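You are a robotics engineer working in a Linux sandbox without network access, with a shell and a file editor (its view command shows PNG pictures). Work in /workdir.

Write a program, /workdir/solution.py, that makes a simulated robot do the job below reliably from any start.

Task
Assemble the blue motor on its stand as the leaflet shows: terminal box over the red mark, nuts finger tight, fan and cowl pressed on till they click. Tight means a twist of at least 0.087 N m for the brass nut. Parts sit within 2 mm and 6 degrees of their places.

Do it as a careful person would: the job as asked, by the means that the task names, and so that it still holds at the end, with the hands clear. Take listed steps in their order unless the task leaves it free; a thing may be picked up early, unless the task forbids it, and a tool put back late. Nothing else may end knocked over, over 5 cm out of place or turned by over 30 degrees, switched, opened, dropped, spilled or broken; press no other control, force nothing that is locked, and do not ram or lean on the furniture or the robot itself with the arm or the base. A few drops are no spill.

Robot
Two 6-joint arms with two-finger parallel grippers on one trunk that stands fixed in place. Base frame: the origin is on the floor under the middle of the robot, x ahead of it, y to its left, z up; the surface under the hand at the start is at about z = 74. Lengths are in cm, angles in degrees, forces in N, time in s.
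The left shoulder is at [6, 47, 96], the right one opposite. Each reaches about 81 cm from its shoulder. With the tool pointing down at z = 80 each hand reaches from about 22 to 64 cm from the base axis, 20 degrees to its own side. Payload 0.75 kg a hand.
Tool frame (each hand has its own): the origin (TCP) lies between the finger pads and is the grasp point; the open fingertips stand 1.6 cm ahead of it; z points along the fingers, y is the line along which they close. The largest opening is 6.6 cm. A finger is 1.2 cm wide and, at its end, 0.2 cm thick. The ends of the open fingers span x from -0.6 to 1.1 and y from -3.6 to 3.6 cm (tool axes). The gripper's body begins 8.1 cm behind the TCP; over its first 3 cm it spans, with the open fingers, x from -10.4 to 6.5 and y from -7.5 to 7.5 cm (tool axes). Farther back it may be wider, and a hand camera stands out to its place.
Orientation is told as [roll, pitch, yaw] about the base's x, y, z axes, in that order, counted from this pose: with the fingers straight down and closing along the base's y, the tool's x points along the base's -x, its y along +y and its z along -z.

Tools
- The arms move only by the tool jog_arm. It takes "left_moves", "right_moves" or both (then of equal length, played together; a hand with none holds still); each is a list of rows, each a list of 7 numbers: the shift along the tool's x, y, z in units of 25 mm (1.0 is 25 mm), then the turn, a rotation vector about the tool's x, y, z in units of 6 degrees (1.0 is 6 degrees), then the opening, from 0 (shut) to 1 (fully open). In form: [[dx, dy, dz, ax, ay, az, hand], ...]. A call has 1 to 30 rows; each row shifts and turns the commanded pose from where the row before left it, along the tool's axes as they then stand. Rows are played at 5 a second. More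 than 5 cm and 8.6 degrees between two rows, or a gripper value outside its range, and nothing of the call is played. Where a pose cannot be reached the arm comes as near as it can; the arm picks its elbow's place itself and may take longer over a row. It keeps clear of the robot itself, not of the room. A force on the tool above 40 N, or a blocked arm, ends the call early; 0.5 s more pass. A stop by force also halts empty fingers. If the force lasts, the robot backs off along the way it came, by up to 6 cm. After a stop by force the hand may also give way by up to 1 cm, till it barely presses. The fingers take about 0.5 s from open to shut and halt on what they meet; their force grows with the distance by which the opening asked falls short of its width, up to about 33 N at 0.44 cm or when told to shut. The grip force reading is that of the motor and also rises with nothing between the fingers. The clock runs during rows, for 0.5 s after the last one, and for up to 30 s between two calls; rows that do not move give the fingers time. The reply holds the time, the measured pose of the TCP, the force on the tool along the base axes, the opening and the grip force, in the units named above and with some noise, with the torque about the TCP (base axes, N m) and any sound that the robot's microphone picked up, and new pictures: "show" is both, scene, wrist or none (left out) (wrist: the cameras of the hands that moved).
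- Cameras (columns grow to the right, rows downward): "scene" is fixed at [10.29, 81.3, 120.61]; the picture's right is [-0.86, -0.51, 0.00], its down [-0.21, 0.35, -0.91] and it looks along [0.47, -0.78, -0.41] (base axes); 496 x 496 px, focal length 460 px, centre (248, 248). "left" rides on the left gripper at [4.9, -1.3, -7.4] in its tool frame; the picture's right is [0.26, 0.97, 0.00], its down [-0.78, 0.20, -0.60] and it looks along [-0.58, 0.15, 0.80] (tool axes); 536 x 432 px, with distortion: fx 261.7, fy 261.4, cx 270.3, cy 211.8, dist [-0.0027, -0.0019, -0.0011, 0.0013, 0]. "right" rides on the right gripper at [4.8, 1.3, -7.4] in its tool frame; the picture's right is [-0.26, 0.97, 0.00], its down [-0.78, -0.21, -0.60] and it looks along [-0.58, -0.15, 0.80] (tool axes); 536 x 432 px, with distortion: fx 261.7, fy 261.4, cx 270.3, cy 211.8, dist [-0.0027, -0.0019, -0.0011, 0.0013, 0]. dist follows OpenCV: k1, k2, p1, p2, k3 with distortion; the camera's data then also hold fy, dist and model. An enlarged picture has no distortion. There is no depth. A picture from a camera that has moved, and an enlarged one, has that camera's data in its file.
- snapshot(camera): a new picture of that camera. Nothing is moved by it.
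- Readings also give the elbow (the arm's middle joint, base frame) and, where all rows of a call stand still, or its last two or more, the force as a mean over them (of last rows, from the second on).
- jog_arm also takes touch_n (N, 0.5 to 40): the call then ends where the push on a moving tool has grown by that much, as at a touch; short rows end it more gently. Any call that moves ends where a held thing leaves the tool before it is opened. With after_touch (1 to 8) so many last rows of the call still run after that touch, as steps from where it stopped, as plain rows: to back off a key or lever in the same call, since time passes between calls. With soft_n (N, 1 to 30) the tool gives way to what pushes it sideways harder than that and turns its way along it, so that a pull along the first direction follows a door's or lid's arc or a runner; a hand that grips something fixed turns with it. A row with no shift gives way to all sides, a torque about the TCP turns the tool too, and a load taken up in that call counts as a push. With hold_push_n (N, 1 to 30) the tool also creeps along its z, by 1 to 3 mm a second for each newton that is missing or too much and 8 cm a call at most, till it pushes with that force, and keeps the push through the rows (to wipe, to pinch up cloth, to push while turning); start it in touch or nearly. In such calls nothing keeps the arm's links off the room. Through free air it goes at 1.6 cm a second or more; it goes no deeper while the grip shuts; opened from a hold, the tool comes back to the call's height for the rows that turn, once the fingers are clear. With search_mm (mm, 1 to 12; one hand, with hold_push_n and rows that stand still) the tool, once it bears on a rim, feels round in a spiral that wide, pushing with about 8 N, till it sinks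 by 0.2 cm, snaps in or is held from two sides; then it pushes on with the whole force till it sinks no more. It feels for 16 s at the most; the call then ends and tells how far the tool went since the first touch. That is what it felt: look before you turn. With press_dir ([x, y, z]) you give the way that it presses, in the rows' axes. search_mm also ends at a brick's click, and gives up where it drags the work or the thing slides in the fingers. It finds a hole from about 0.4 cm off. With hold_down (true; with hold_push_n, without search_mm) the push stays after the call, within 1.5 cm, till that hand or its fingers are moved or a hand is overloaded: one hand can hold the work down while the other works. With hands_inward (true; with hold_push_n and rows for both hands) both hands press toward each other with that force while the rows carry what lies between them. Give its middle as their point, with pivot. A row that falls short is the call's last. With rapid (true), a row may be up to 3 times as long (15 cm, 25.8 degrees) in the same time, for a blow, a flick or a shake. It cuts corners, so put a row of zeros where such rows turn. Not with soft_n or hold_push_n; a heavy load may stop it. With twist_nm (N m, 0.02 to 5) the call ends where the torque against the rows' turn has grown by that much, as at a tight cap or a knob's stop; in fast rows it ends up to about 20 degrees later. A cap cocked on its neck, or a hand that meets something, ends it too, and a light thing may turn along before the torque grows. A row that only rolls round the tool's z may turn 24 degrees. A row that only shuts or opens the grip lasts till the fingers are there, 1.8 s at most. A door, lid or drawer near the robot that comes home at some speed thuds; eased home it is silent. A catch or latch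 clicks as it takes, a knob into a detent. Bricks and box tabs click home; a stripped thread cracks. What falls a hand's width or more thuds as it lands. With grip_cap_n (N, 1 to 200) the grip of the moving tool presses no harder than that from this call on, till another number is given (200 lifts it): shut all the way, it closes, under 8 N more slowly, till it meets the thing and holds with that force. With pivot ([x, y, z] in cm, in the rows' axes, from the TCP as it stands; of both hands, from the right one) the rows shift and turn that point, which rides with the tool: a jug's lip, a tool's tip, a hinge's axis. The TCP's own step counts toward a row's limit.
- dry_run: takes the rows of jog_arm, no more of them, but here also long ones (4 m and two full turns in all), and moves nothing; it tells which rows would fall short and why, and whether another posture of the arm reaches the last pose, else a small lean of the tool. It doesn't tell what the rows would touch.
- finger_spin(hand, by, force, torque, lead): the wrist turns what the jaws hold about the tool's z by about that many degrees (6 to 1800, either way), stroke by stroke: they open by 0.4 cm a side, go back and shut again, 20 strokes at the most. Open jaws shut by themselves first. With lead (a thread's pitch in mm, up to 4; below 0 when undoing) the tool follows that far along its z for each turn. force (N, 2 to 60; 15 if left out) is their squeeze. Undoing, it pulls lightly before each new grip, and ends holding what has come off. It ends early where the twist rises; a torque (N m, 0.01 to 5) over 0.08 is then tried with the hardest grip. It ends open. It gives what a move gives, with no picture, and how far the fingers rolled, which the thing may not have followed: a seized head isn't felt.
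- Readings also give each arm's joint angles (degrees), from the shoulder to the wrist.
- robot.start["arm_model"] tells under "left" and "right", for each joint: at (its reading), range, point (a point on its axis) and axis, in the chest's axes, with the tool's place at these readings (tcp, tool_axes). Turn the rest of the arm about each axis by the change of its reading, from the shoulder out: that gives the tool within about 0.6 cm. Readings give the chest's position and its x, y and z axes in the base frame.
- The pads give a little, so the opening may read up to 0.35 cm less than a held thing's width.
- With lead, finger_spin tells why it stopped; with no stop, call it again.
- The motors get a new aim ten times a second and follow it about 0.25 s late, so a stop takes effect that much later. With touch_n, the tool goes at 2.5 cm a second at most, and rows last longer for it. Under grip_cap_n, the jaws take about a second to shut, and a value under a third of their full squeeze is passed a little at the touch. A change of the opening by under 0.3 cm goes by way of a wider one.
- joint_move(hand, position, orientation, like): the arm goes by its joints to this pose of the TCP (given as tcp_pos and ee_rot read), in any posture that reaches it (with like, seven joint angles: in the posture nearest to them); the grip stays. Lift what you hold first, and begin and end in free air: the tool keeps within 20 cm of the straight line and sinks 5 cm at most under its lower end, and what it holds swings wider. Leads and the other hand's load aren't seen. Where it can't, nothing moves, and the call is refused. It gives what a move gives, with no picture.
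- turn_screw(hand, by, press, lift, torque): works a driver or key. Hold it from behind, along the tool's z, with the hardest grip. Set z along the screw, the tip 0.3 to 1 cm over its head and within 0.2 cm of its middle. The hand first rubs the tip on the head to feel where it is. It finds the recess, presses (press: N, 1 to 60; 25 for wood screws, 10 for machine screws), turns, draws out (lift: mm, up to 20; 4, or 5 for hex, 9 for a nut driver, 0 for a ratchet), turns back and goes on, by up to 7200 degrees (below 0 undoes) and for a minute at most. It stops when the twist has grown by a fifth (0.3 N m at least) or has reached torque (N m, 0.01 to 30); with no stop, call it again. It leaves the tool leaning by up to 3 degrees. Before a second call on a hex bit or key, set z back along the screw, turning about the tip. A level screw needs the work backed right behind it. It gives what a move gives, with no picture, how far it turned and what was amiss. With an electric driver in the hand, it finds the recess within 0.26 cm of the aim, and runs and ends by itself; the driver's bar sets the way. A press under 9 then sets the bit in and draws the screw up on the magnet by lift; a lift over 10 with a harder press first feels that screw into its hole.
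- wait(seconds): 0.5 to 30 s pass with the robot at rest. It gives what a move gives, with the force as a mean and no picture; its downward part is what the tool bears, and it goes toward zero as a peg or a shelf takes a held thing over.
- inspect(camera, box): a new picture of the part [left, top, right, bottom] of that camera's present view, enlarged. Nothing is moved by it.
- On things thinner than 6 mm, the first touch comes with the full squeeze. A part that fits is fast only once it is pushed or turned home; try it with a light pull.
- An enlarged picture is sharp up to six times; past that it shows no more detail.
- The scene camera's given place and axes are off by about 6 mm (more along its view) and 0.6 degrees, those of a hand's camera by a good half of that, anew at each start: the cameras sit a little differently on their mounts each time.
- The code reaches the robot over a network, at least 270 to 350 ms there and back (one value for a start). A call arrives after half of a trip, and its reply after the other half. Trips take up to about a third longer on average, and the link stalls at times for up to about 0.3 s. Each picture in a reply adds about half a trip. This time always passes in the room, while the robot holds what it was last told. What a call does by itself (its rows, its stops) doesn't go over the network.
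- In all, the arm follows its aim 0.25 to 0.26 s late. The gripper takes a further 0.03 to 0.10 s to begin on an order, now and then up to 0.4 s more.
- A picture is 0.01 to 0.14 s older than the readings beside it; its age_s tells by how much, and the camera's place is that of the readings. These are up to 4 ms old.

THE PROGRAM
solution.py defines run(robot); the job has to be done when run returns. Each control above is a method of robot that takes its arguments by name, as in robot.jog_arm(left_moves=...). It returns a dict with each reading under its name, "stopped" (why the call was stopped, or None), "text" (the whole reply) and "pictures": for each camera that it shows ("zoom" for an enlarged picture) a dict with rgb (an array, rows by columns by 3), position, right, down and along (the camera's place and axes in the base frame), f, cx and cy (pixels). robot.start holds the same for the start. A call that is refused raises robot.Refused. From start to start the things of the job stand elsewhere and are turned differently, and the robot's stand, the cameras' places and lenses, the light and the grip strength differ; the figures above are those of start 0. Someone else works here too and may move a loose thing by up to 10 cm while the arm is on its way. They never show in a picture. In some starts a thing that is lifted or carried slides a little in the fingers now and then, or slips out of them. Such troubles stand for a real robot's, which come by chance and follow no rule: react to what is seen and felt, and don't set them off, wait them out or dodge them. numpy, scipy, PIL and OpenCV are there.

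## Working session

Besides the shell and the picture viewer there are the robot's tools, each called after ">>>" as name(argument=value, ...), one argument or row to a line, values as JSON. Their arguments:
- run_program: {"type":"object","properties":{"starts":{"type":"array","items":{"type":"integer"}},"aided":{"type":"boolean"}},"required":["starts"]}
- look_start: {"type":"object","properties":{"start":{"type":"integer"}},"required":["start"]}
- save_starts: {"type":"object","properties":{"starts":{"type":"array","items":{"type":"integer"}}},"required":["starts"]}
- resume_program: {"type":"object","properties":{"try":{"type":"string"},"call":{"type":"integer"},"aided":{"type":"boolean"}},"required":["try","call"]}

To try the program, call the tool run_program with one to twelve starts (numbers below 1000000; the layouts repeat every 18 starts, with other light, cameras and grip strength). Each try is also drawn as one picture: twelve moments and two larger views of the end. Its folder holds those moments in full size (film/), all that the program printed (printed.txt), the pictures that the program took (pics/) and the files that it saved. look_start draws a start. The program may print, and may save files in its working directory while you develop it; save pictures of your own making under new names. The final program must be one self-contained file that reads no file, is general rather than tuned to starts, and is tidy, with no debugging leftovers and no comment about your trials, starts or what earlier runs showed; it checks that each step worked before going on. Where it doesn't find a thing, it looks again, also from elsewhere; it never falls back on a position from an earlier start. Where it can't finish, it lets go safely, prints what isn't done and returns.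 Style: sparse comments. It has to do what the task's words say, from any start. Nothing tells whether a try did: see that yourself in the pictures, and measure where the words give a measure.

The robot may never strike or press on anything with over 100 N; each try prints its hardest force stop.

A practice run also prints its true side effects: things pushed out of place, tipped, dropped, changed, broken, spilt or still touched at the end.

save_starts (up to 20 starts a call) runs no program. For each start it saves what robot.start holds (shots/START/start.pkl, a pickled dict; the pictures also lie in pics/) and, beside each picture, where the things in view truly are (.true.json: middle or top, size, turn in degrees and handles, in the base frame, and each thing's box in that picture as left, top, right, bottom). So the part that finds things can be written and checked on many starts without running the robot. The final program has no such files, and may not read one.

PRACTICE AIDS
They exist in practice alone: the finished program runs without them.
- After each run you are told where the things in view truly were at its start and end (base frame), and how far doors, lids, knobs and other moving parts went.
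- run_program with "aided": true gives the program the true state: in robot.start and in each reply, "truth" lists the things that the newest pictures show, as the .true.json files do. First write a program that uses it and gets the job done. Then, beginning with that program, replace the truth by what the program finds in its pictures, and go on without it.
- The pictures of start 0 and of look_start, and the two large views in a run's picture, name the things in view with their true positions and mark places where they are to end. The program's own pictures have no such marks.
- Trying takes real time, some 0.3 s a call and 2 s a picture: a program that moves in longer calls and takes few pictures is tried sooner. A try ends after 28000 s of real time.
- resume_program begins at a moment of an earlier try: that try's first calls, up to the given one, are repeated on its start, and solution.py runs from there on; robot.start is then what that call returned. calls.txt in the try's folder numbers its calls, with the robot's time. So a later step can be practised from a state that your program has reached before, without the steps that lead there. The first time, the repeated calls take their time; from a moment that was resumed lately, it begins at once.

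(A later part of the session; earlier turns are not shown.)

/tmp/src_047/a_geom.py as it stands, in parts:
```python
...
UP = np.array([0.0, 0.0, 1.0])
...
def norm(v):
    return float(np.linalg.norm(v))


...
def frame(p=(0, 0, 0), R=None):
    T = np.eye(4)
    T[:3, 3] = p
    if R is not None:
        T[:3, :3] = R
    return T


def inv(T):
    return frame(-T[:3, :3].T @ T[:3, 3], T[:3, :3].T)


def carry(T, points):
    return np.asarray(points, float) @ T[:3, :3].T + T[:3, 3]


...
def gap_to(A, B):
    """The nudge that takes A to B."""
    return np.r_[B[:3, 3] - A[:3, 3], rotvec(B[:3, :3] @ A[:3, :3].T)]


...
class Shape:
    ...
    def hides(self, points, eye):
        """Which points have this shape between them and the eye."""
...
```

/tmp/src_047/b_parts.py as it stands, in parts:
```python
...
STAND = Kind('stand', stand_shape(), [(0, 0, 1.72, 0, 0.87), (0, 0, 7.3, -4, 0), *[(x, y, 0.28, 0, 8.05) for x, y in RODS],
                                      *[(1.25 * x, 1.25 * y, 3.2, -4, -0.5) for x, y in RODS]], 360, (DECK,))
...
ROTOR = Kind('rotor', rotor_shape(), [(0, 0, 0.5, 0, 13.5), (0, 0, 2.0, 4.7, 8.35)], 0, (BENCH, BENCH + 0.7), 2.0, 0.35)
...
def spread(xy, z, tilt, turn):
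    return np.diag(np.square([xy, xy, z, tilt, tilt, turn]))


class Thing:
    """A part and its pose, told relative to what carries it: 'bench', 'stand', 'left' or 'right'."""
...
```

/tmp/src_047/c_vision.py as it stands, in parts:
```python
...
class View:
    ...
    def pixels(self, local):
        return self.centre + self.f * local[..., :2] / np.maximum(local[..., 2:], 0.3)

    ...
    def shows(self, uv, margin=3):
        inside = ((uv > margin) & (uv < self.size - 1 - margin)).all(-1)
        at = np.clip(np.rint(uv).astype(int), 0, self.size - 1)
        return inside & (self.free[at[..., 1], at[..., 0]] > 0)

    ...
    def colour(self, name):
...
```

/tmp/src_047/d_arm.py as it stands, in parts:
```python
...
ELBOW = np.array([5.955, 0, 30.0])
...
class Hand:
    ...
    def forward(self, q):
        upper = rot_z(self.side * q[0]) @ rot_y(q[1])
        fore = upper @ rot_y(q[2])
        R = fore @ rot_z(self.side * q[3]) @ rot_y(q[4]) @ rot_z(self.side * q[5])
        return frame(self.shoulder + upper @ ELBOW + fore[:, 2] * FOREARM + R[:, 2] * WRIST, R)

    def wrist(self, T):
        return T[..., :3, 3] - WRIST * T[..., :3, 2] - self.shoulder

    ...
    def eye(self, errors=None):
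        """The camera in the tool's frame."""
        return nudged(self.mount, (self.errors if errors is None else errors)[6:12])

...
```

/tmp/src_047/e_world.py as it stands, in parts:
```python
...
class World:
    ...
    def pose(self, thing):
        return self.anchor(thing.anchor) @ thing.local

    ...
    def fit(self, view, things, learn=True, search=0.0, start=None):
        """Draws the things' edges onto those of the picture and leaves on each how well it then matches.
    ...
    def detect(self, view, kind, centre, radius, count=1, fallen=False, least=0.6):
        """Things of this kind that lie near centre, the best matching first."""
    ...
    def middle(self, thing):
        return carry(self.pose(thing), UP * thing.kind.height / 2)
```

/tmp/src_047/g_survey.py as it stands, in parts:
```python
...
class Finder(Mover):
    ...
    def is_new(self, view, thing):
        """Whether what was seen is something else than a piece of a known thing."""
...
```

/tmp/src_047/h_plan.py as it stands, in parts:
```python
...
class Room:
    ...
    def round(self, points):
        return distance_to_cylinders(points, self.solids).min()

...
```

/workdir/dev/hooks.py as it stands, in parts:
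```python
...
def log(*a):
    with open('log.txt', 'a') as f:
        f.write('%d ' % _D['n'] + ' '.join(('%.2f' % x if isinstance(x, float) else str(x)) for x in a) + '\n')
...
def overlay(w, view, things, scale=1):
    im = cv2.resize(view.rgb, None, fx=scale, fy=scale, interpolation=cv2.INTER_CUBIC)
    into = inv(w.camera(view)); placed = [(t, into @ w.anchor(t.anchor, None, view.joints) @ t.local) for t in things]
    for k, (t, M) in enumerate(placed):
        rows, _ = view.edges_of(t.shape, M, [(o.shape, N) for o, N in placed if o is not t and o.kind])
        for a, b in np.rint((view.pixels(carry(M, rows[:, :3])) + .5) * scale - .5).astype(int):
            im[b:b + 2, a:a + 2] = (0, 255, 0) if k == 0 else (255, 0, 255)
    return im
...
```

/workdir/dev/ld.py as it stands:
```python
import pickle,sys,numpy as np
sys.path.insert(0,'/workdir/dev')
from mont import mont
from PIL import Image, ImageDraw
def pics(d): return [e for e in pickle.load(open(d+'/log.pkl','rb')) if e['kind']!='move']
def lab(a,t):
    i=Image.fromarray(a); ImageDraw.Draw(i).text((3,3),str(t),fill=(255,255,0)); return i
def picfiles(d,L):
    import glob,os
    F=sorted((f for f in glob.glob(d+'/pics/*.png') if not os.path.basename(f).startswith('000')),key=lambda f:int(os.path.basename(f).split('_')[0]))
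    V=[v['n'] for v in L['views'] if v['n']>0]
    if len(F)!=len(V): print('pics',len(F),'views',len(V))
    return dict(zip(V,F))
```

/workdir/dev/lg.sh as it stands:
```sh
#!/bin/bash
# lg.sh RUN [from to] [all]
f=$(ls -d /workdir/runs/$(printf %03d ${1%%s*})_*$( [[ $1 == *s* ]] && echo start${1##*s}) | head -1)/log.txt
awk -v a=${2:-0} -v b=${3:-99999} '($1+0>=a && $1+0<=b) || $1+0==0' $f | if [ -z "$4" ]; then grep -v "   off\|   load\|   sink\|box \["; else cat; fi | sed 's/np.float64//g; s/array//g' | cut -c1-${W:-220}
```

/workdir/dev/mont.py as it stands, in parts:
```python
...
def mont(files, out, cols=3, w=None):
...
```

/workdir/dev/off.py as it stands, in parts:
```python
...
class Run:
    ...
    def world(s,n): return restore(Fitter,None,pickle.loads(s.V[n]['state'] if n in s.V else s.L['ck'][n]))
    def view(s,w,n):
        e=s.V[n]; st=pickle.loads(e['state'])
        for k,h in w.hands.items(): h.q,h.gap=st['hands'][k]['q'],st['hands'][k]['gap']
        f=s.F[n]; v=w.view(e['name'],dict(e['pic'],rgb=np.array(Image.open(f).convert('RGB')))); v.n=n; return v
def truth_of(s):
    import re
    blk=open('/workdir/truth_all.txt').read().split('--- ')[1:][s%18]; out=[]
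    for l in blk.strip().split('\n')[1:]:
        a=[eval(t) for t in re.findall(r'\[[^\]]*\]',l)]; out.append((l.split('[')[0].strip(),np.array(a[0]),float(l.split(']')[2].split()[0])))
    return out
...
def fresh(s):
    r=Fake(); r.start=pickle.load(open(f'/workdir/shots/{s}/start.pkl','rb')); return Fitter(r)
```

View /tmp/a.png

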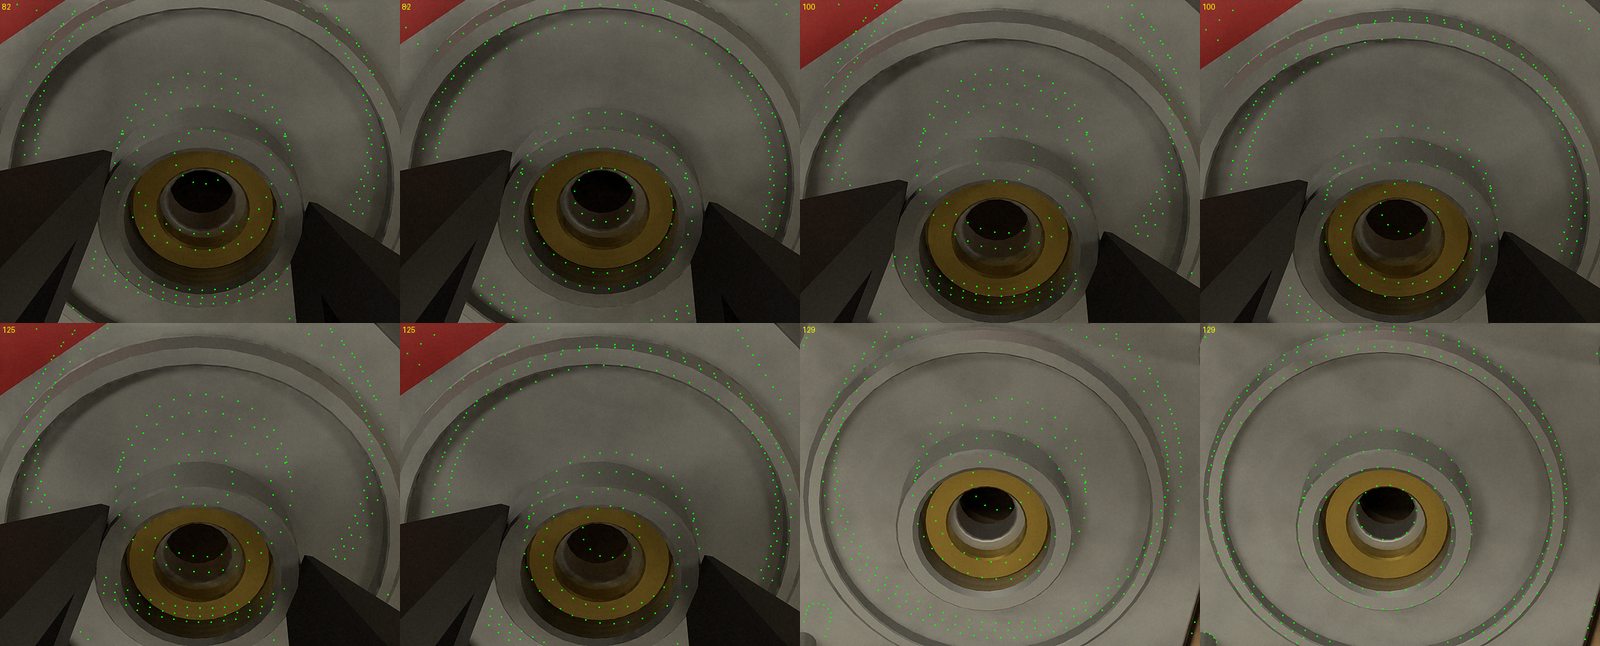

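```bash
cd /workdir && cat > dev/t34.py <<'E'
exec(open('/workdir/dev/off.py').read())
R=Run(sys.argv[1]); ims=[]
ns=[n for n in sorted(R.V) if int(sys.argv[2])<=n<=int(sys.argv[3])]
for n in ns:
    w=R.world(n); v=R.view(w,n); h=w.hands[v.name]; best=(0,None)
    for dz in (0,.5,1,1.5,-.7):
        t=Thing(STAND,'stand',frame(UP*dz),spread(.5,.5,.3,1)); w.fit(v,[t],learn=False,search=1.0)()
        if t.match>best[0]: best=(t.match,t)
    t=best[1]
    if t and t.seen>.1:
        print(n,v.name,'f %d'%v.f,v.size,'match %.2f seen %.2f'%(t.match,t.seen),gap_to(np.eye(4),t.local),'stand',w.pose(w.stand)[:3,3],h.errors[:6],h.errors[15:])
        ims.append(lab(overlay(w,v,[t]),n))
mont(ims[:9],'/tmp/a.png',3,530)
E
python dev/t34.py 047_start20 65 160
```

```text
65 left f 598 [536 434] match 0.68 seen 0.38 [-0.03  0.03  0.03 -0.09  0.2   0.14] stand [49.51 12.67 78.1 ] [-0.63 -0.15  0.18  2.48 -0.26  2.05] [0. 0. 0. 0. 0. 0.]
67 left f 574 [536 434] match 0.67 seen 0.38 [-0.    0.01 -0.   -0.1   0.1   0.03] stand [49.52 12.67 78.1 ] [-0.64 -0.13  0.16  2.48 -0.24  2.01] [ 0.    0.01  0.02  0.    0.04 -0.03]
82 left f 833 [536 434] match 0.54 seen 0.17 [-0.06  0.07  1.81 -0.11 -0.18 -0.76] stand [49.53 12.66 78.1 ] [-0.64 -0.12  0.14  2.48 -0.23  2.01] [-0.    0.01  0.02  0.01  0.04 -0.03]
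100 left f 834 [536 434] match 0.33 seen 0.19 [-0.45  0.37  1.97 -0.08  0.04 -0.  ] stand [49.53 12.66 78.1 ] [-0.64 -0.12  0.14  2.48 -0.23  2.01] [-0.    0.01  0.02  0.01  0.04 -0.03]
125 left f 829 [536 434] match 0.36 seen 0.20 [-0.4   0.28  1.82 -0.11 -0.04  0.2 ] stand [49.53 12.66 78.1 ] [-0.64 -0.12  0.14  2.48 -0.23  2.01] [-0.    0.01  0.02  0.01  0.04 -0.03]
129 left f 1471 [536 434] match 0.67 seen 0.24 [-0.4   0.23  0.56  0.08  0.06  0.03] stand [49.53 12.66 78.1 ] [-0.64 -0.12  0.14  2.48 -0.23  2.01] [0. 0. 0. 0. 0. 0.]
131 left f 261 [536 432] match 0.66 seen 0.94 [-0.32  0.23  0.59 -0.26 -0.2   0.06] stand [49.53 12.66 78.1 ] [-0.64 -0.12  0.14  2.48 -0.23  2.01] [0. 0. 0. 0. 0. 0.]
132 left f 722 [536 434] match 0.74 seen 0.77 [-0.42  0.28  0.49  0.02  0.09 -0.03] stand [49.53 12.66 78.1 ] [-0.64 -0.12  0.14  2.48 -0.23  2.01] [0. 0. 0. 0. 0. 0.]
133 left f 649 [536 434] match 0.68 seen 0.26 [-0.45  0.3   0.4  -0.19  0.19  0.12] stand [49.53 12.66 78.1 ] [-0.64 -0.12  0.14  2.48 -0.23  2.01] [0. 0. 0. 0. 0. 0.]
134 left f 551 [536 434] match 0.76 seen 0.69 [-0.41  0.27  0.49  0.04  0.03 -0.09] stand [49.53 12.66 78.1 ] [-0.64 -0.12  0.14  2.48 -0.23  2.01] [0. 0. 0. 0. 0. 0.]
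135 left f 891 [536 434] match 0.76 seen 0.42 [-0.4   0.27  0.53 -0.18 -0.05  0.09] stand [49.53 12.66 78.1 ] [-0.64 -0.12  0.14  2.48 -0.23  2.01] [0. 0. 0. 0. 0. 0.]
136 left f 787 [536 434] match 0.73 seen 0.34 [-0.32  0.28  0.65  0.15 -0.03 -0.07] stand [49.53 12.66 78.1 ] [-0.64 -0.12  0.14  2.48 -0.23  2.01] [0. 0. 0. 0. 0. 0.]
149 left f 611 [536 434] match 0.60 seen 0.34 [-0.44  0.21  0.45 -0.01  0.23 -0.02] stand [49.53 12.66 78.1 ] [-0.64 -0.11  0.14  2.48 -0.23  2.01] [0. 0. 0. 0. 0. 0.]
152 left f 569 [536 434] match 0.61 seen 0.33 [-0.37  0.23  0.44  0.02  0.23 -0.04] stand [49.52 12.67 78.1 ] [-0.64 -0.11  0.15  2.51 -0.22  2.02] [ 0.02  0.01  0.03  0.06  0.04 -0.  ]
```

View /tmp/a.png

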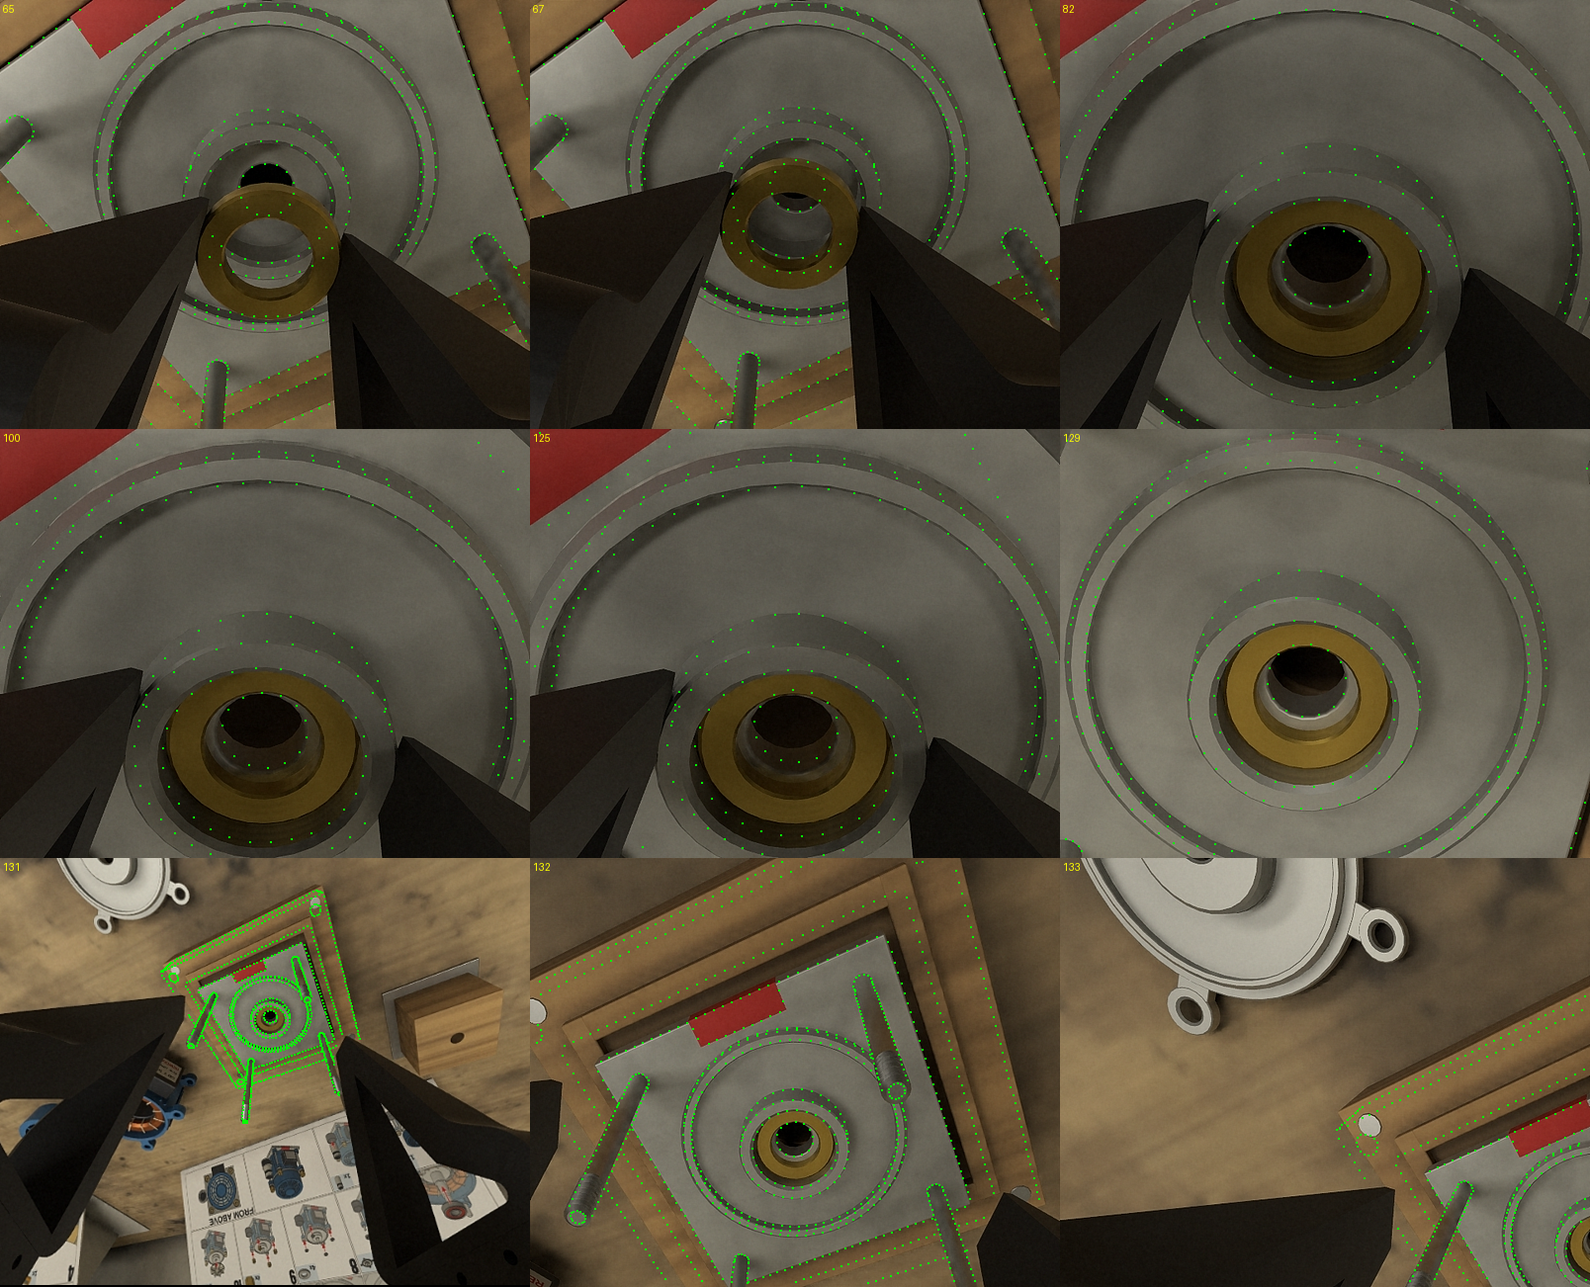

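```bash
cd /workdir; grep -i "spacer" truth_all.txt | cut -c1-90 | head -18 | awk '{printf "%s; ", $0}'; echo; W=170 dev/lg.sh 47s18 38 80 | head -40
```

```text
   spacer ring [52.2, 39.9, 75.9] [2.5, 2.5, 0.4] -94.0 0 [75.7, 76.1] ;    spacer ring [32.7, 34.1, 75.9] [2.5, 2.5, 0.4] -88.0 0 [75.7, 76.1] ;    spacer ring [38.6, 44.7, 75.9] [2.5, 2.5, 0.4] -94.0 0 [75.7, 76.1] ;    spacer ring [36.7, 29.0, 75.9] [2.5, 2.5, 0.4] -101.0 0 [75.7, 76.1] ;    spacer ring [32.2, 43.7, 75.9] [2.5, 2.5, 0.4] -78.0 0 [75.7, 76.1] ;    spacer ring [35.7, 32.0, 75.9] [2.5, 2.5, 0.4] -79.0 0 [75.7, 76.1] ;    spacer ring [42.0, 42.7, 75.9] [2.5, 2.5, 0.4] -94.0 0 [75.7, 76.1] ;    spacer ring [37.8, 36.1, 75.9] [2.5, 2.5, 0.4] -92.0 0 [75.7, 76.1] ;    spacer ring [38.6, 38.9, 75.9] [2.5, 2.5, 0.4] -102.0 0 [75.7, 76.1] ;    spacer ring [31.4, 33.9, 75.9] [2.5, 2.5, 0.4] -85.0 0 [75.7, 76.1] ;    spacer ring [34.5, 23.4, 75.9] [2.5, 2.5, 0.4] -83.0 0 [75.7, 76.1] ;    spacer ring [40.5, 41.8, 75.9] [2.5, 2.5, 0.4] -106.0 0 [75.7, 76.1] ;    spacer ring [41.8, 36.5, 75.9] [2.5, 2.5, 0.4] -101.0 0 [75.7, 76.1] ;    spacer ring [40.1, 37.7, 75.9] [2.5, 2.5, 0.4] -92.0 0 [75.7, 76.1] ;    spacer ring [33.1, 22.4, 75.9] [2.5, 2.5, 0.4] -86.0 0 [75.7, 76.1] ;    spacer ring [35.2, 35.3, 75.9] [2.5, 2.5, 0.4] -85.0 0 [75.7, 76.1] ;    spacer ring [38.3, 35.2, 75.9] [2.5, 2.5, 0.4] -69.0 0 [75.7, 76.1] ;    spacer ring [42.5, 42.8, 75.9] [2.5, 2.5, 0.4] -105.0 0 [75.7, 76.1] ; 
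40   detect wooden block [([72.5, 22.1, 73.9], 0.66)] 0.8s
42   detect capacitor [([48.4, 17.5, 73.9], 0.73)] 0.1s
44   detect fan [([74.3, 40.5, 74.0], 0.63)] 1.1s
46   detect bearing [([50.8, 28.1, 75.0], 0.72)] 0.3s
50   detect bearing [([51.0, 28.0, 74.9], 0.95), ([51.4, 34.1, 74.9], 0.92)] 0.1s
50   detect nut [([46.8, 30.0, 75.0], 0.87), ([46.3, 25.5, 75.0], 0.87), ([47.1, 33.4, 75.0], 0.84)] 0.1s
50   detect washer [([55.0, 26.6, 75.9], 0.89), ([55.3, 31.3, 75.9], 0.81), ([55.7, 36.1, 75.9], 0.79)] 0.1s
52   detect nut [([46.8, 30.1, 75.0], 0.88), ([47.1, 33.5, 75.0], 0.87), ([46.3, 25.5, 75.0], 0.86)] 0.2s
52   detect washer [([55.0, 26.6, 75.9], 0.83), ([55.7, 36.1, 75.9], 0.8), ([55.3, 31.4, 75.9], 0.8)] 0.2s
54   detect nut [([46.3, 25.4, 75.0], 0.85), ([47.1, 33.4, 75.0], 0.85), ([46.8, 30.0, 75.0], 0.83)] 0.5s
54   detect washer [([55.3, 31.3, 75.9], 0.93), ([55.0, 26.5, 75.9], 0.92), ([55.7, 36.1, 75.9], 0.89)] 0.7s
56 edge 0.44 22.80
56 lacking [('rotor', 1), ('spacer ring', 1), ('nut', 1), ('washer', 1)]
57 === CK step 0 spacer ring real 168 cpu 25 clock 122.20
```

```bash
cd /workdir && W=200 dev/lg.sh 47s28 120 160 | head -40; grep -E "^(14[5-9]|15[0-6]) " runs/047_start28/moves.txt | cut -c1-260
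```

```text
121   fit left bearin 0.85/0.83 stand 0.55/0.37 spacer 0.82/0.26 d [ 0.01 -0.01  0.01 -0.13 -0.12  0.03]
124 === CK hover real 229 cpu 27 clock 227.60
132   fit left bearin 0.96/0.82 stand 0.43/0.23 spacer 0.00/0.04 d [ 0.   -0.01  0.01 -1.18 -0.54 -0.01]
132 down [ 0.12 -0.14  0.31] 0.18
135 === CK leg real 244 cpu 28 clock 242.70
136 SITS bearing 0.96 0.98 0.93
136   fit left bearin 0.96/0.93 stand 0.42/0.29 spacer 0.00/0.03 d [ 0.07 -0.05  0.03  0.23  0.21  0.01]
137 === CK step 2 rotor real 246 cpu 28 clock 244.60
137 plan rotor 5.43 right 30.00 [ 0.   0.  -3.4]
142   fit right rotor 0.72/1.00 d [ 0.03  0.13 -0.02  0.11  0.03 -0.  ]
144   fit right rotor 0.63/0.86 d [ 0.01  0.01  0.01  0.03 -0.06 -0.03]
149 gap 0.94 for 1.00
151   fit right rotor 0.68/0.87 d [ 0.06  0.09  0.12  0.18  0.11 -0.  ]
151 taken [-0.19 -0.   -0.01  0.   -0.35  0.23] [ 3.1  1.6 -7.8]
151 bring 2.60 180
152   ! jog_arm stops so far: 1, the hardest at 40 N / stopped in row 7 (right hand): the force on the tool passed its limit at 40 N (the readings are from after the stop); the commanded pose is now t
153   ! jog_arm stops so far: 2, the hardest at 40 N / stopped in row 4 (right hand): the force on the tool passed its limit at 40 N (the readings are from after the stop); the commanded pose is now t
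153 TROUBLE the right arm does not get there
153 === CK step 2 rotor real 264 cpu 28 clock 275.70
153 bring 2.60 180
154   ! jog_arm stops so far: 3, the hardest at 40 N / stopped in row 4 (right hand): the force on the tool passed its limit at 40 N (the readings are from after the stop); the commanded pose is now t
155   ! jog_arm stops so far: 4, the hardest at 40 N / stopped in row 4 (right hand): the force on the tool passed its limit at 40 N (the readings are from after the stop); the commanded pose is now t
155 TROUBLE the right arm does not get there
155 === CK step 2 rotor real 266 cpu 28 clock 279.00
155 bring 3.68 15
156   ! jog_arm stops so far: 5, the hardest at 40 N / stopped in row 4 (right hand): the force on the tool passed its limit at 40 N (the readings are from after the stop); the commanded pose is now t
157   ! jog_arm stops so far: 6, the hardest at 40 N / stopped in row 5 (right hand): the force on the tool passed its limit at 40 N (the readings are from after the stop); the commanded pose is now t
157 TROUBLE the right arm does not get there
157 === CK step 2 rotor real 269 cpu 28 clock 282.30
157 bring 2.60 180
158   ! jog_arm stops so far: 7, the hardest at 40 N / stopped in row 5 (right hand): the force on the tool passed its limit at 40 N (the readings are from after the stop); the commanded pose is now t
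159   ! jog_arm stops so far: 8, the hardest at 40 N / stopped in row 4 (right hand): the force on the tool passed its limit at 40 N (the readings are from after the stop); the commanded pose is now t
159 TROUBLE the right arm does not get there
159 === CK step 2 rotor real 271 cpu 29 clock 285.60
159 bring 3.68 15
160   ! jog_arm stops so far: 9, the hardest at 40 N / stopped in row 4 (right hand): the force on the tool passed its limit at 40 N (the readings are from after the stop); the commanded pose is now t
145 r rows 12 tcp [55.85 -1.95 87.84] lag [ 0.1  -0.75  0.55 -0.08 -0.7   0.12] q [42. 54. 44.  2. 51. -2.] gap 2.59 F [2. 2. 2.] M [-0.16  0.11 -0.01] 
146 r rows 7 tcp [55.72 -2.09 86.51] lag [ 0.07 -0.79  0.28 -0.04 -0.48  0.07] q [42. 54. 47.  2. 49. -2.] gap 2.59 F [3. 1. 2.] M [-0.17  0.08  0.03] 
147 r rows 3 tcp [55.67 -2.14 86.14] lag [ 0.04 -0.53 -0.14 -0.02 -0.39  0.03] q [42. 54. 47.  2. 48. -2.] gap 2.59 F [2. 2. 2.] M [-0.16  0.06  0.01] 
148 r rows 3 tcp [55.68 -2.1  85.81] lag [-0.01 -0.35 -0.45 -0.01 -0.28 -0.  ] q [42. 54. 47.  2. 48. -2.] gap 2.59 F [-1. -0.  2.] M [-0.16  0.07  0.  ] 
149 r rows 1 tcp [55.73 -2.06 85.8 ] lag [ 0.   -0.38 -0.5  -0.01  0.03 -0.  ] q [42. 54. 47.  2. 48. -2.] gap 0.94 F [3. 2. 4.] M [-0.21  0.23  0.05] 
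150 r rows 7 tcp [55.47 -2.05 87.78] lag [-0.06 -3.32 -1.1   0.1  -0.24 -0.26] q [42. 53. 45.  2. 52. -2.] gap 0.94 F [ 3.  2. -8.] M [ 0.2  -0.1  -0.01] 
152 r rows 27 tcp [55.24 -2.19 92.47] lag [-0. -0.  0.  0. -0. -0.] q [43. 52. 37.  1. 62. -1.] gap 0.94 F [ 4.  4. -1.] M [-0.17  0.04  0.01] stopped in row 7 (right hand): the force on the tool passed its limit at 40 N (the readings are from after the stop);
153 r rows 25 tcp [55.11 -2.3  92.5 ] lag [ 0.  0.  0. -0. -0.  0.] q [42. 52. 37.  2. 62. -1.] gap 0.94 F [ 5.  4. -2.] M [-0.12  0.    0.02] stopped in row 4 (right hand): the force on the tool passed its limit at 40 N (the readings are from after the stop);
154 r rows 25 tcp [54.9  -2.15 92.67] lag [ 0. -0.  0. -0. -0. -0.] q [43. 52. 37.  1. 63. -1.] gap 0.94 F [ 4.  4. -1.] M [-0.15  0.03  0.01] stopped in row 4 (right hand): the force on the tool passed its limit at 40 N (the readings are from after the stop);
155 r rows 25 tcp [54.77 -2.19 92.68] lag [ 0.  0. -0. -0. -0.  0.] q [43. 52. 37.  2. 63. -1.] gap 0.94 F [-5. -4. -4.] M [-0.03  0.03 -0.02] stopped in row 4 (right hand): the force on the tool passed its limit at 40 N (the readings are from after the stop);
156 r rows 34 tcp [54.58 -2.33 91.74] lag [ 0. -0.  0. -0. -0.  0.] q [43. 52. 38.  1. 62. -1.] gap 0.94 F [-1.  0. -4.] M [ 0.04 -0.16 -0.03] stopped in row 4 (right hand): the force on the tool passed its limit at 40 N (the readings are from after the stop);
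```

```bash
cd /workdir && cat dev/t21.py; cat > dev/t35.py <<'E'
exec(open('/workdir/dev/off.py').read())
import re
w=fresh(0)
for f in sorted(glob.glob('/workdir/runs/04[67]*/moves.txt')+glob.glob('/workdir/runs/023*/moves.txt')):
    prev=None; out=[]
    for l in open(f):
        m=re.match(r'(\d+) (.) rows (\d+) tcp \[(.*?)\] lag \[(.*?)\] q \[(.*?)\] gap (\S+)',l)
        n,hn,rows,tcp,lag,q,gap=m.groups(); q=np.fromstring(q,sep=' '); lag=np.fromstring(lag,sep=' '); gap=float(gap)
        h=w.hands['left' if hn=='l' else 'right']
        if .85<gap<1.0:
            T=h.forward(q); r=norm(T[:2,3]-h.shoulder[:2]); wr=norm(h.wrist(T)[:2]); M=.8*norm(ELBOW)*np.sin(np.radians(q[1]+11))+1.01*wr+.71*r
            out.append('%s%s q1=%d lag%.1f M%.0f'%(n,hn,q[1],lag[1],M))
    if out: print(f.split('/')[-2],' | '.join(out[:4]))
for s in range(18):
    p=[t[1] for t in truth_of(s) if 'rotor' in t[0]][0]
    print(s,p,[round(norm(p[:2]-h.shoulder[:2])) for h in w.hands.values()],end='; ')
E
python dev/t35.py
```

```text
"""offline plan of the whole job"""
exec(open('/workdir/dev/t17.py').read().split("if __name__")[0])
for s in map(int,sys.argv[1:]) if sys.argv[1:] else range(18):
    w=world(s); out=[]; t0=time.time()
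    w.things.append(Thing(NUT,'bench',next(t for t in w.things if t.kind is NUT).local.copy())); extra=w.things[-1]; extra.local[2,3]-=30
    for seat in STEPS:
        t=next((t for t in w.things if t.kind is seat.kind and t.anchor=='bench'),None)
        if t is None: out.append('-'); continue
        o=seat.kind.name[:3]+':'
        if t is extra: t.local[2,3]+=30
        try:
          for leg in range(6):
            u=t
            if t.kind is STATOR:
                legs,way=w.sliding_plan(t,seat); p,P=legs[0]
                if way: u,p=way[0],w.aside(way[0],[T for _,Q in legs for T in Q]); o+=u.kind.name[:3]
            else: p=w.plan(t,seat)
            o+='%s%d'%(p.hand.name[0].upper(),angle_between(p.grasp[:3,2],-UP)+.5)
            if u.kind is STATOR and len(legs)>1: u.local=P[-1]
            elif p.seat is seat: break
            else: u.local=w.seat_pose(p.seat)
            o+='(%d,%d)'%tuple(u.local[:2,3])
          t.anchor,t.local='stand',frame(seat.point)
          if t.kind is NUT: h,l,m,st=w.longest_stroke(t,w.seat_pose(seat,0,.55)[:3,3]); o+='~%s%d/%d'%(h.name[0].upper(),l,st)
        except Trouble as e: o+='XXXX'
        t.anchor,t.local='stand',frame(seat.point); out.append(o)
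    print(s,*out,'%.0fs'%(time.time()-t0),flush=True)
023_start4 118l q1=24 lag-0.3 M88 | 119l q1=22 lag-2.4 M87 | 122l q1=34 lag-0.8 M106 | 124l q1=35 lag-0.9 M106
046_start2 157l q1=53 lag-0.4 M124 | 158l q1=53 lag-2.1 M125 | 160l q1=54 lag-2.6 M125 | 163l q1=35 lag-2.7 M110
046_start5 197l q1=53 lag-0.5 M126 | 198l q1=54 lag-2.2 M127 | 200l q1=53 lag-0.6 M127 | 203l q1=37 lag-2.2 M113
047_start20 421l q1=54 lag-0.6 M125 | 422l q1=53 lag-3.6 M125 | 424l q1=32 lag-0.5 M107 | 426l q1=33 lag-0.6 M108
047_start21 120l q1=40 lag-0.2 M113 | 121l q1=38 lag-2.5 M112 | 123l q1=46 lag-2.5 M121 | 125l q1=46 lag-2.1 M121
047_start24 146l q1=43 lag-0.3 M111 | 147l q1=41 lag-2.9 M111 | 149l q1=44 lag-2.1 M115 | 151l q1=44 lag-1.8 M115
047_start26 149l q1=54 lag-0.8 M125 | 150l q1=53 lag-3.1 M125 | 152l q1=27 lag-0.5 M102 | 154l q1=28 lag-0.7 M103
047_start27 249r q1=53 lag-1.0 M126 | 250r q1=52 lag-2.7 M125 | 252r q1=47 lag-3.2 M122 | 254r q1=46 lag-3.1 M122
047_start28 149r q1=54 lag-0.4 M128 | 150r q1=53 lag-3.3 M128 | 152r q1=52 lag-0.0 M127 | 153r q1=52 lag0.0 M127
047_start31 134l q1=53 lag-0.4 M126 | 135l q1=52 lag-3.0 M125 | 137l q1=37 lag-0.6 M113 | 139l q1=38 lag-0.7 M114
0 [72.8 35.4 76. ] [68, 106]; 1 [56.7 37.6 76. ] [52, 99]; 2 [61.2 18.2 80.7] [62, 85]; 3 [48.   6.9 80.7] [58, 68]; 4 [45.7 30.3 80.7] [43, 87]; 5 [61.3 13.1 80.7] [65, 82]; 6 [52.5 21.7 80.7] [53, 83]; 7 [58.3 12.1 80.7] [63, 79]; 8 [57.   8.4 80.7] [64, 75]; 9 [53.3 -3.  80.7] [69, 65]; 10 [55.7 -1.6 80.7] [70, 67]; 11 [52.2 33.8 80.7] [48, 93]; 12 [58.3 13.  80.7] [62, 80]; 13 [69.  36.4 80.7] [64, 105]; 14 [45.   6.  80.7] [57, 66]; 15 [50.1 19.3 80.7] [52, 80]; 16 [59.6 27.1 81.4] [57, 91]; 17 [54.4 22.  80.7] [54, 84]; 
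```

```bash
cd /workdir && W=150 dev/lg.sh 47s19 30 60 | head -24; W=150 dev/lg.sh 47s19 190 400 | grep -v "CK" | head -14; python - <<'E'
import pickle
L=pickle.load(open('/workdir/runs/047_start19/log.pkl','rb'))
print([(v['n'],v['name'][0]) for v in L['views'] if v['pic']['f']<270][:40])
L=pickle.load(open('/workdir/runs/047_start34/log.pkl','rb'))
print([(v['n'],v['name'][0]) for v in L['views'] if v['pic']['f']<270][:20])
E
```

```text
31 stand right 0.77 0.77
31   fit right stand 0.77/0.96 d [ 0.01 -0.02 -0.    0.   -0.    0.05]
31 errors right [ 0.8   0.06  0.07 -2.61  0.71  0.96 -0.09  0.1  -0.44  0.28  0.04 -0.09  0.09 -0.   -0.05] stand [44.47  2.78 78.09] 179.83
33   detect cowl [([35.8, -28.4, 73.8], 0.8)] 0.3s
33   detect end shield [([39.8, -13.2, 74.2], 0.63)] 0.8s
37   detect stator [([56.8, -21.5, 73.8], 0.63)] 14.8s
40   detect wooden block [([55.9, 21.5, 73.9], 0.77)] 2.3s
42   detect capacitor [([32.1, 2.1, 74.0], 0.8)] 0.4s
44   detect fan [([45.2, 35.5, 74.0], 0.88)] 0.3s
46   detect bearing [([32.7, 27.9, 75.0], 0.98), ([32.9, 22.0, 75.0], 0.92)] 0.1s
46   detect spacer ring [([32.9, 34.0, 75.6], 0.85)] 0.1s
50   detect nut [([28.7, 34.1, 75.0], 0.89), ([29.0, 25.4, 75.0], 0.85), ([29.2, 20.6, 75.0], 0.84), ([28.9, 30.2, 75.0], 0.82)] 0.9s
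50   detect washer [([37.0, 25.7, 75.9], 0.93), ([36.8, 30.5, 75.9], 0.9), ([37.2, 20.9, 75.9], 0.88), ([36.7, 35.3, 75.9], 0.88)] 1.0s
55 edge 0.36 22.90
55 lacking [('rotor', 1)]
56 === CK step 0 spacer ring real 190 cpu 34 clock 127.90
56 plan spacer ring 2.32 left 0.00 [0. 0. 0.]
59   fit left spacer 0.98/1.00 d [ 0.09 -0.06 -0.01  0.03 -0.01  0.03]
258 TROUBLE the rotor was not found
327 TROUBLE the rotor was not found
396 TROUBLE the rotor was not found
[(33, 'r'), (35, 'r'), (37, 'r'), (40, 'l'), (42, 'l'), (44, 'l'), (46, 'l'), (48, 'l'), (55, 'r'), (193, 'l'), (195, 'l'), (198, 'r'), (200, 'r'), (203, 'l'), (206, 'r'), (209, 'l'), (212, 'r'), (215, 'l'), (218, 'r'), (221, 'r'), (223, 'r'), (226, 'l'), (228, 'l'), (230, 'l'), (233, 'r'), (236, 'l'), (239, 'r'), (241, 'r'), (244, 'l'), (247, 'r'), (249, 'r'), (252, 'l'), (254, 'l'), (256, 'l'), (258, 'l'), (262, 'l'), (264, 'l'), (267, 'r'), (269, 'r'), (272, 'l')]
[(33, 'r'), (35, 'r'), (37, 'r'), (40, 'l'), (42, 'l'), (44, 'l'), (46, 'l'), (48, 'l'), (54, 'l'), (108, 'l'), (110, 'l'), (112, 'l'), (114, 'l'), (117, 'r'), (120, 'l'), (122, 'l'), (125, 'r'), (128, 'l'), (131, 'r'), (134, 'l')]
```

```bash
cd /workdir && cat > dev/t36.py <<'E'
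exec(open('/workdir/dev/off.py').read())
ims=[]
for name,ns in (('047_start19',(44,48,228)),('047_start34',(44,48)),('047_start18',(48,))):
    R=Run(name); s=int(name.split('start')[1]); p,turn=[(t[1],t[2]) for t in truth_of(s) if 'rotor' in t[0]][0]
    for n in ns:
        w=R.world(n); v=R.view(w,n); t0=time.time()
        f=w.detect(v,ROTOR,p,4,1,True,.3)
        print(name,n,p,turn,[(w.middle(t),round(t.match,2),round(t.tint,2),round(t.seen,2),t.local[:3,2],w.is_new(v,t)) for t in f],'%.1f'%(time.time()-t0))
        ims.append(lab(overlay(w,v,f),n))
mont(ims,'/tmp/a.png',3,536)
E
python dev/t36.py
```

```text
047_start19 44 [56.7 37.6 76. ] -174.0 [(array([56.68, 37.35, 75.88]), 0.56, 0.83, np.float64(1.0), array([-0.12,  0.99, -0.  ]), True)] 0.9
047_start19 48 [56.7 37.6 76. ] -174.0 [(array([56.53, 37.23, 75.99]), 0.51, 0.53, np.float64(1.0), array([-0.09,  1.  , -0.  ]), True)] 0.6
047_start19 228 [56.7 37.6 76. ] -174.0 [(array([56.62, 37.29, 75.96]), 0.6, 0.62, np.float64(0.73), array([-0.08,  1.  , -0.  ]), True)] 0.8
047_start34 44 [59.6 27.1 81.4] -93.0 [] 0.8
047_start34 48 [59.6 27.1 81.4] -93.0 [] 0.5
047_start18 48 [72.8 35.4 76. ] 0.0 [(array([72.42, 35.06, 76.  ]), 0.56, 0.74, np.float64(0.85), array([-0.03, -1.  ,  0.  ]), True)] 0.8
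```

View /tmp/a.png

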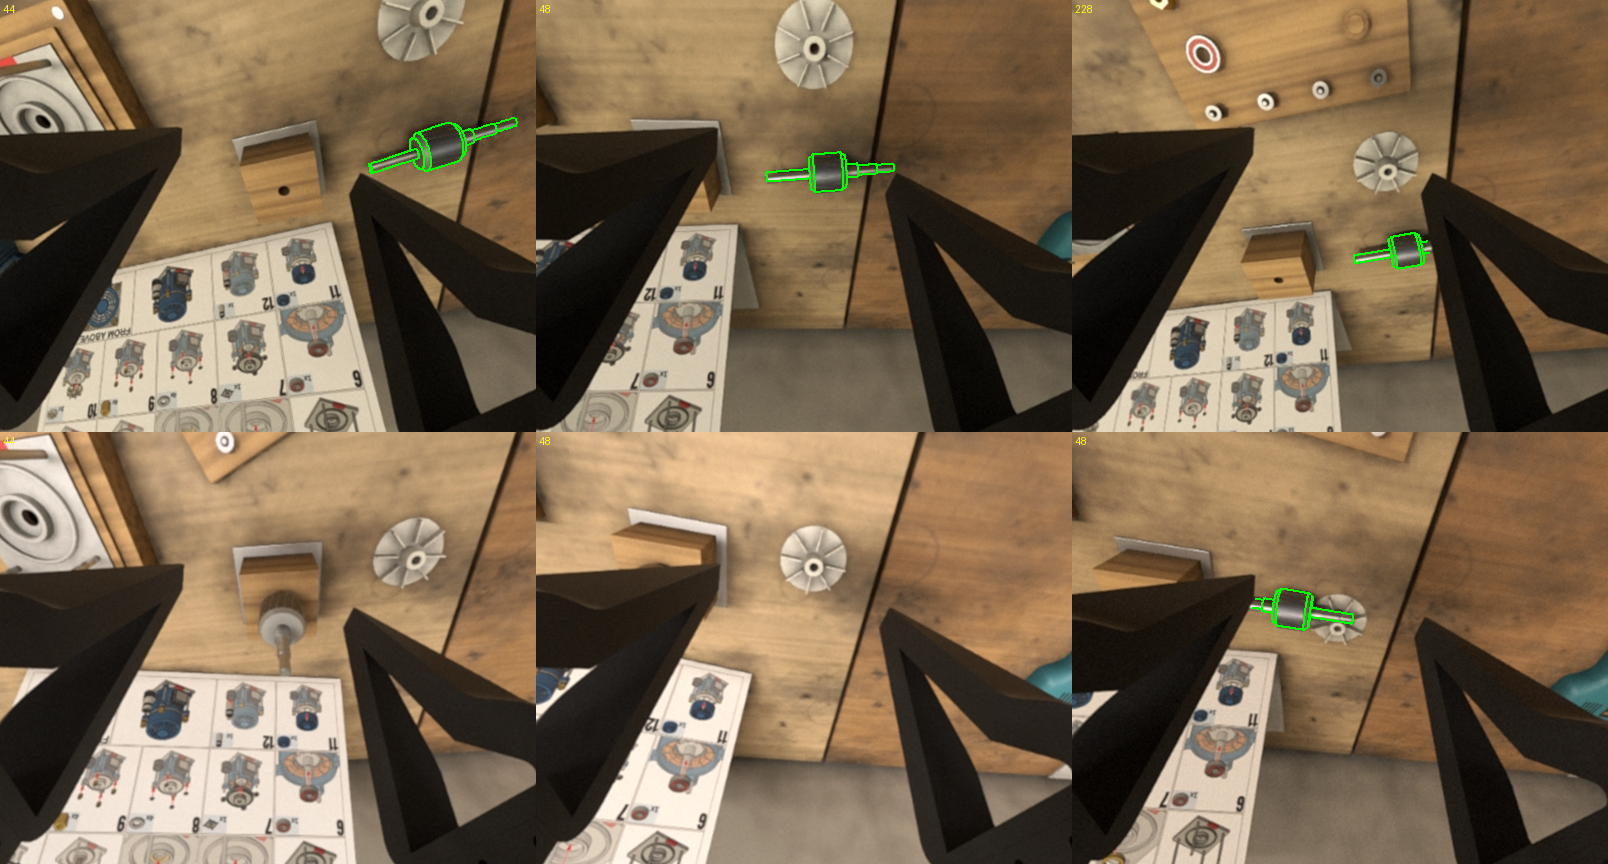

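```bash
cd /workdir && nproc && free -g | head -2 && cat > dev/t37.py <<'E'
"""scores of true things in the wide survey views"""
import os; os.environ['OMP_NUM_THREADS']=os.environ['OPENBLAS_NUM_THREADS']='1'
exec(open('/workdir/dev/t17.py').read().split("if __name__")[0])
cv2.setNumThreads(1)
from multiprocessing import Pool
def job(name):
    R=Run(name); s=int(name.split('start')[1]); true=world(s%18); out=[]
    for n in [n for n,v in R.V.items() if 32<n<52 and v['pic']['f']<270]:
        w=R.world(n); v=R.view(w,n)
        for t0 in true.things:
            if t0.kind.span<1: continue
            t=Thing(t0.kind,'bench',t0.local.copy(),spread(.4,.12,.3,5)); w.fit(v,[t],learn=False,search=.8)()
            if t.seen>.5:
                M=inv(v.pose)@t.local; tints={}
                for c,sp in t.shape.spots.items():
                    sp=sp[~t.shape.hides(sp,inv(M)[:3,3])]; uv=v.pixels(carry(M,sp)); uv=uv[v.shows(uv)].round().astype(int)
                    if len(uv): tints[c]=v.colour(c)[uv[:,1],uv[:,0]].mean()
                out.append((s,n,t.kind.name,t.match,t.tint,t.seen,tints,norm(w.middle(t)-v.pose[:3,3])))
    return out
names=[os.path.basename(d) for d in sorted(glob.glob('/workdir/runs/04[67]*'))]
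with Pool(os.cpu_count()) as p: rows=sum(p.map(job,names),[])
for k in sorted({r[2] for r in rows}):
    a=[r for r in rows if r[2]==k]; print(k,len(a),'match',np.percentile([r[3] for r in a],[0,10,25,50,90]),'tint',np.percentile([r[4] for r in a],[0,10,25,50,90]))
    print('    ',{c:np.percentile([r[6][c] for r in a if c in r[6]],[0,10,25,50]).round(2).tolist() for c in a[0][6]})
print([(r[0],r[1],round(r[3],2),{c:round(float(x),2) for c,x in r[6].items()}) for r in rows if r[2]=='rotor' and r[4]<.6])
E
sed -n 1,25p dev/t17.py | cut -c1-220; time python dev/t37.py
```

```text
2
               total        used        free      shared  buff/cache   available
Mem:               3           0           3           0           0           3
exec(open('/workdir/dev/t14.py').read().split('for s in')[0])
def world(s):
    w=fresh(s); w.stand_guess=frame([*ST[s],DECK],rot_z(180))
    for n,c,yaw in truth_of(s):
        k=K[n]; T=frame([*c[:2],k.levels[0]],rot_z(yaw-90))
        if k is STATOR: T=T@frame([-.83,-1.46,0])
        if k is ROTOR and s<2: T=frame(c,rot_z(90 if s==0 else -84)@rot_y(90))@frame([0,0,-6.75])
        w.things.append(Thing(k,'bench',T))
    w.trays=[(*w.middle(t)[:2],3.2,BENCH,TRAY_TOP) for t in w.things if t.kind.span<2]
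    c=np.concatenate([carry(w.pose(t),t.kind.cloud)[:,:2] for t in w.things]); w.bench=np.minimum(c.min(0),[ST[s][0]-22.3,0]),c.max(0)
    return w
if __name__=='__main__':
  for s in map(int,sys.argv[1:]) if sys.argv[1:] else range(18):
    w=world(s); t0=time.time()
    for seat in SE[:3]:
        t=next(t for t in w.things if t.kind is seat.kind and t.anchor=='bench'); t.anchor,t.local='stand',frame(seat.point)
    t=next(t for t in w.things if t.kind is STATOR)
    try: legs,way=w.sliding_plan(t,Seat(STATOR,0,8.05,.9))
    except Trouble: print(s,'XXXX','%.0fs'%(time.time()-t0)); continue
    f=lambda T:'(%d,%d,%d)'%(*T[:2,3],heading(T[:,0]))
    print(s,f(t.local),*['%s%d/g%d>%s'%(p.hand.name[0].upper(),angle_between(p.grasp[:3,2],-UP),SLIDING_GRIPS.index(p.grip),f(P[-1])) for p,P in legs],[x.kind.name for x in way],'%.0fs'%(time.time()-t0),flush=True)
bearing 38 match [0.6  0.67 0.77 0.92 0.98] tint [0.82 0.92 0.96 0.97 0.98]
     {'red': [0.87, 0.96, 1.0, 1.0]}
capacitor 16 match [0.71 0.73 0.78 0.83 0.89] tint [0.66 0.71 0.78 0.86 0.93]
     {'dark': [0.67, 0.76, 0.84, 0.89], 'pale': [0.67, 0.87, 0.99, 1.0]}
cowl 35 match [0.72 0.74 0.78 0.81 0.84] tint [0.83 0.88 0.98 0.99 0.99]
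     {'blue': [0.84, 0.9, 1.0, 1.0]}
end shield 34 match [0.54 0.6  0.63 0.7  0.77] tint [0.   0.98 0.99 0.99 0.99]
     {'grey': [1.0, 1.0, 1.0, 1.0]}
fan 31 match [0.52 0.62 0.72 0.81 0.91] tint [0.89 0.98 0.98 0.99 0.99]
     {'grey': [0.9, 1.0, 1.0, 1.0]}
rotor 44 match [0.43 0.49 0.58 0.65 0.77] tint [0.32 0.57 0.61 0.73 0.95]
     {'dark': [0.47, 0.6, 0.66, 0.76], 'grey': [0.32, 0.74, 1.0, 1.0]}
spacer ring 13 match [0.56 0.68 0.79 0.85 0.93] tint [0.91 0.96 0.98 0.98 0.98]
     {'brass': [0.95, 0.99, 1.0, 1.0]}
stator 44 match [0.55 0.61 0.66 0.69 0.73] tint [0.48 0.6  0.64 0.72 0.95]
     {'blue': [0.4, 0.55, 0.68, 0.79], 'brown': [0.71, 0.75, 0.83, 1.0], 'dark': [0.96, 1.0, 1.0, 1.0]}
[(5, 33, 0.67, {'dark': 0.47, 'grey': 1.0}), (18, 46, 0.49, {'dark': 0.75, 'grey': 0.65}), (18, 48, 0.48, {'dark': 0.73, 'grey': 0.5}), (19, 44, 0.52, {'dark': 0.84, 'grey': 0.46}), (19, 48, 0.51, {'dark': 0.8, 'grey': 0.32}), (20, 33, 0.62, {'dark': 0.6, 'grey': 1.0})]
real	0m13.439s
user	0m22.685s
sys	0m0.547s
```

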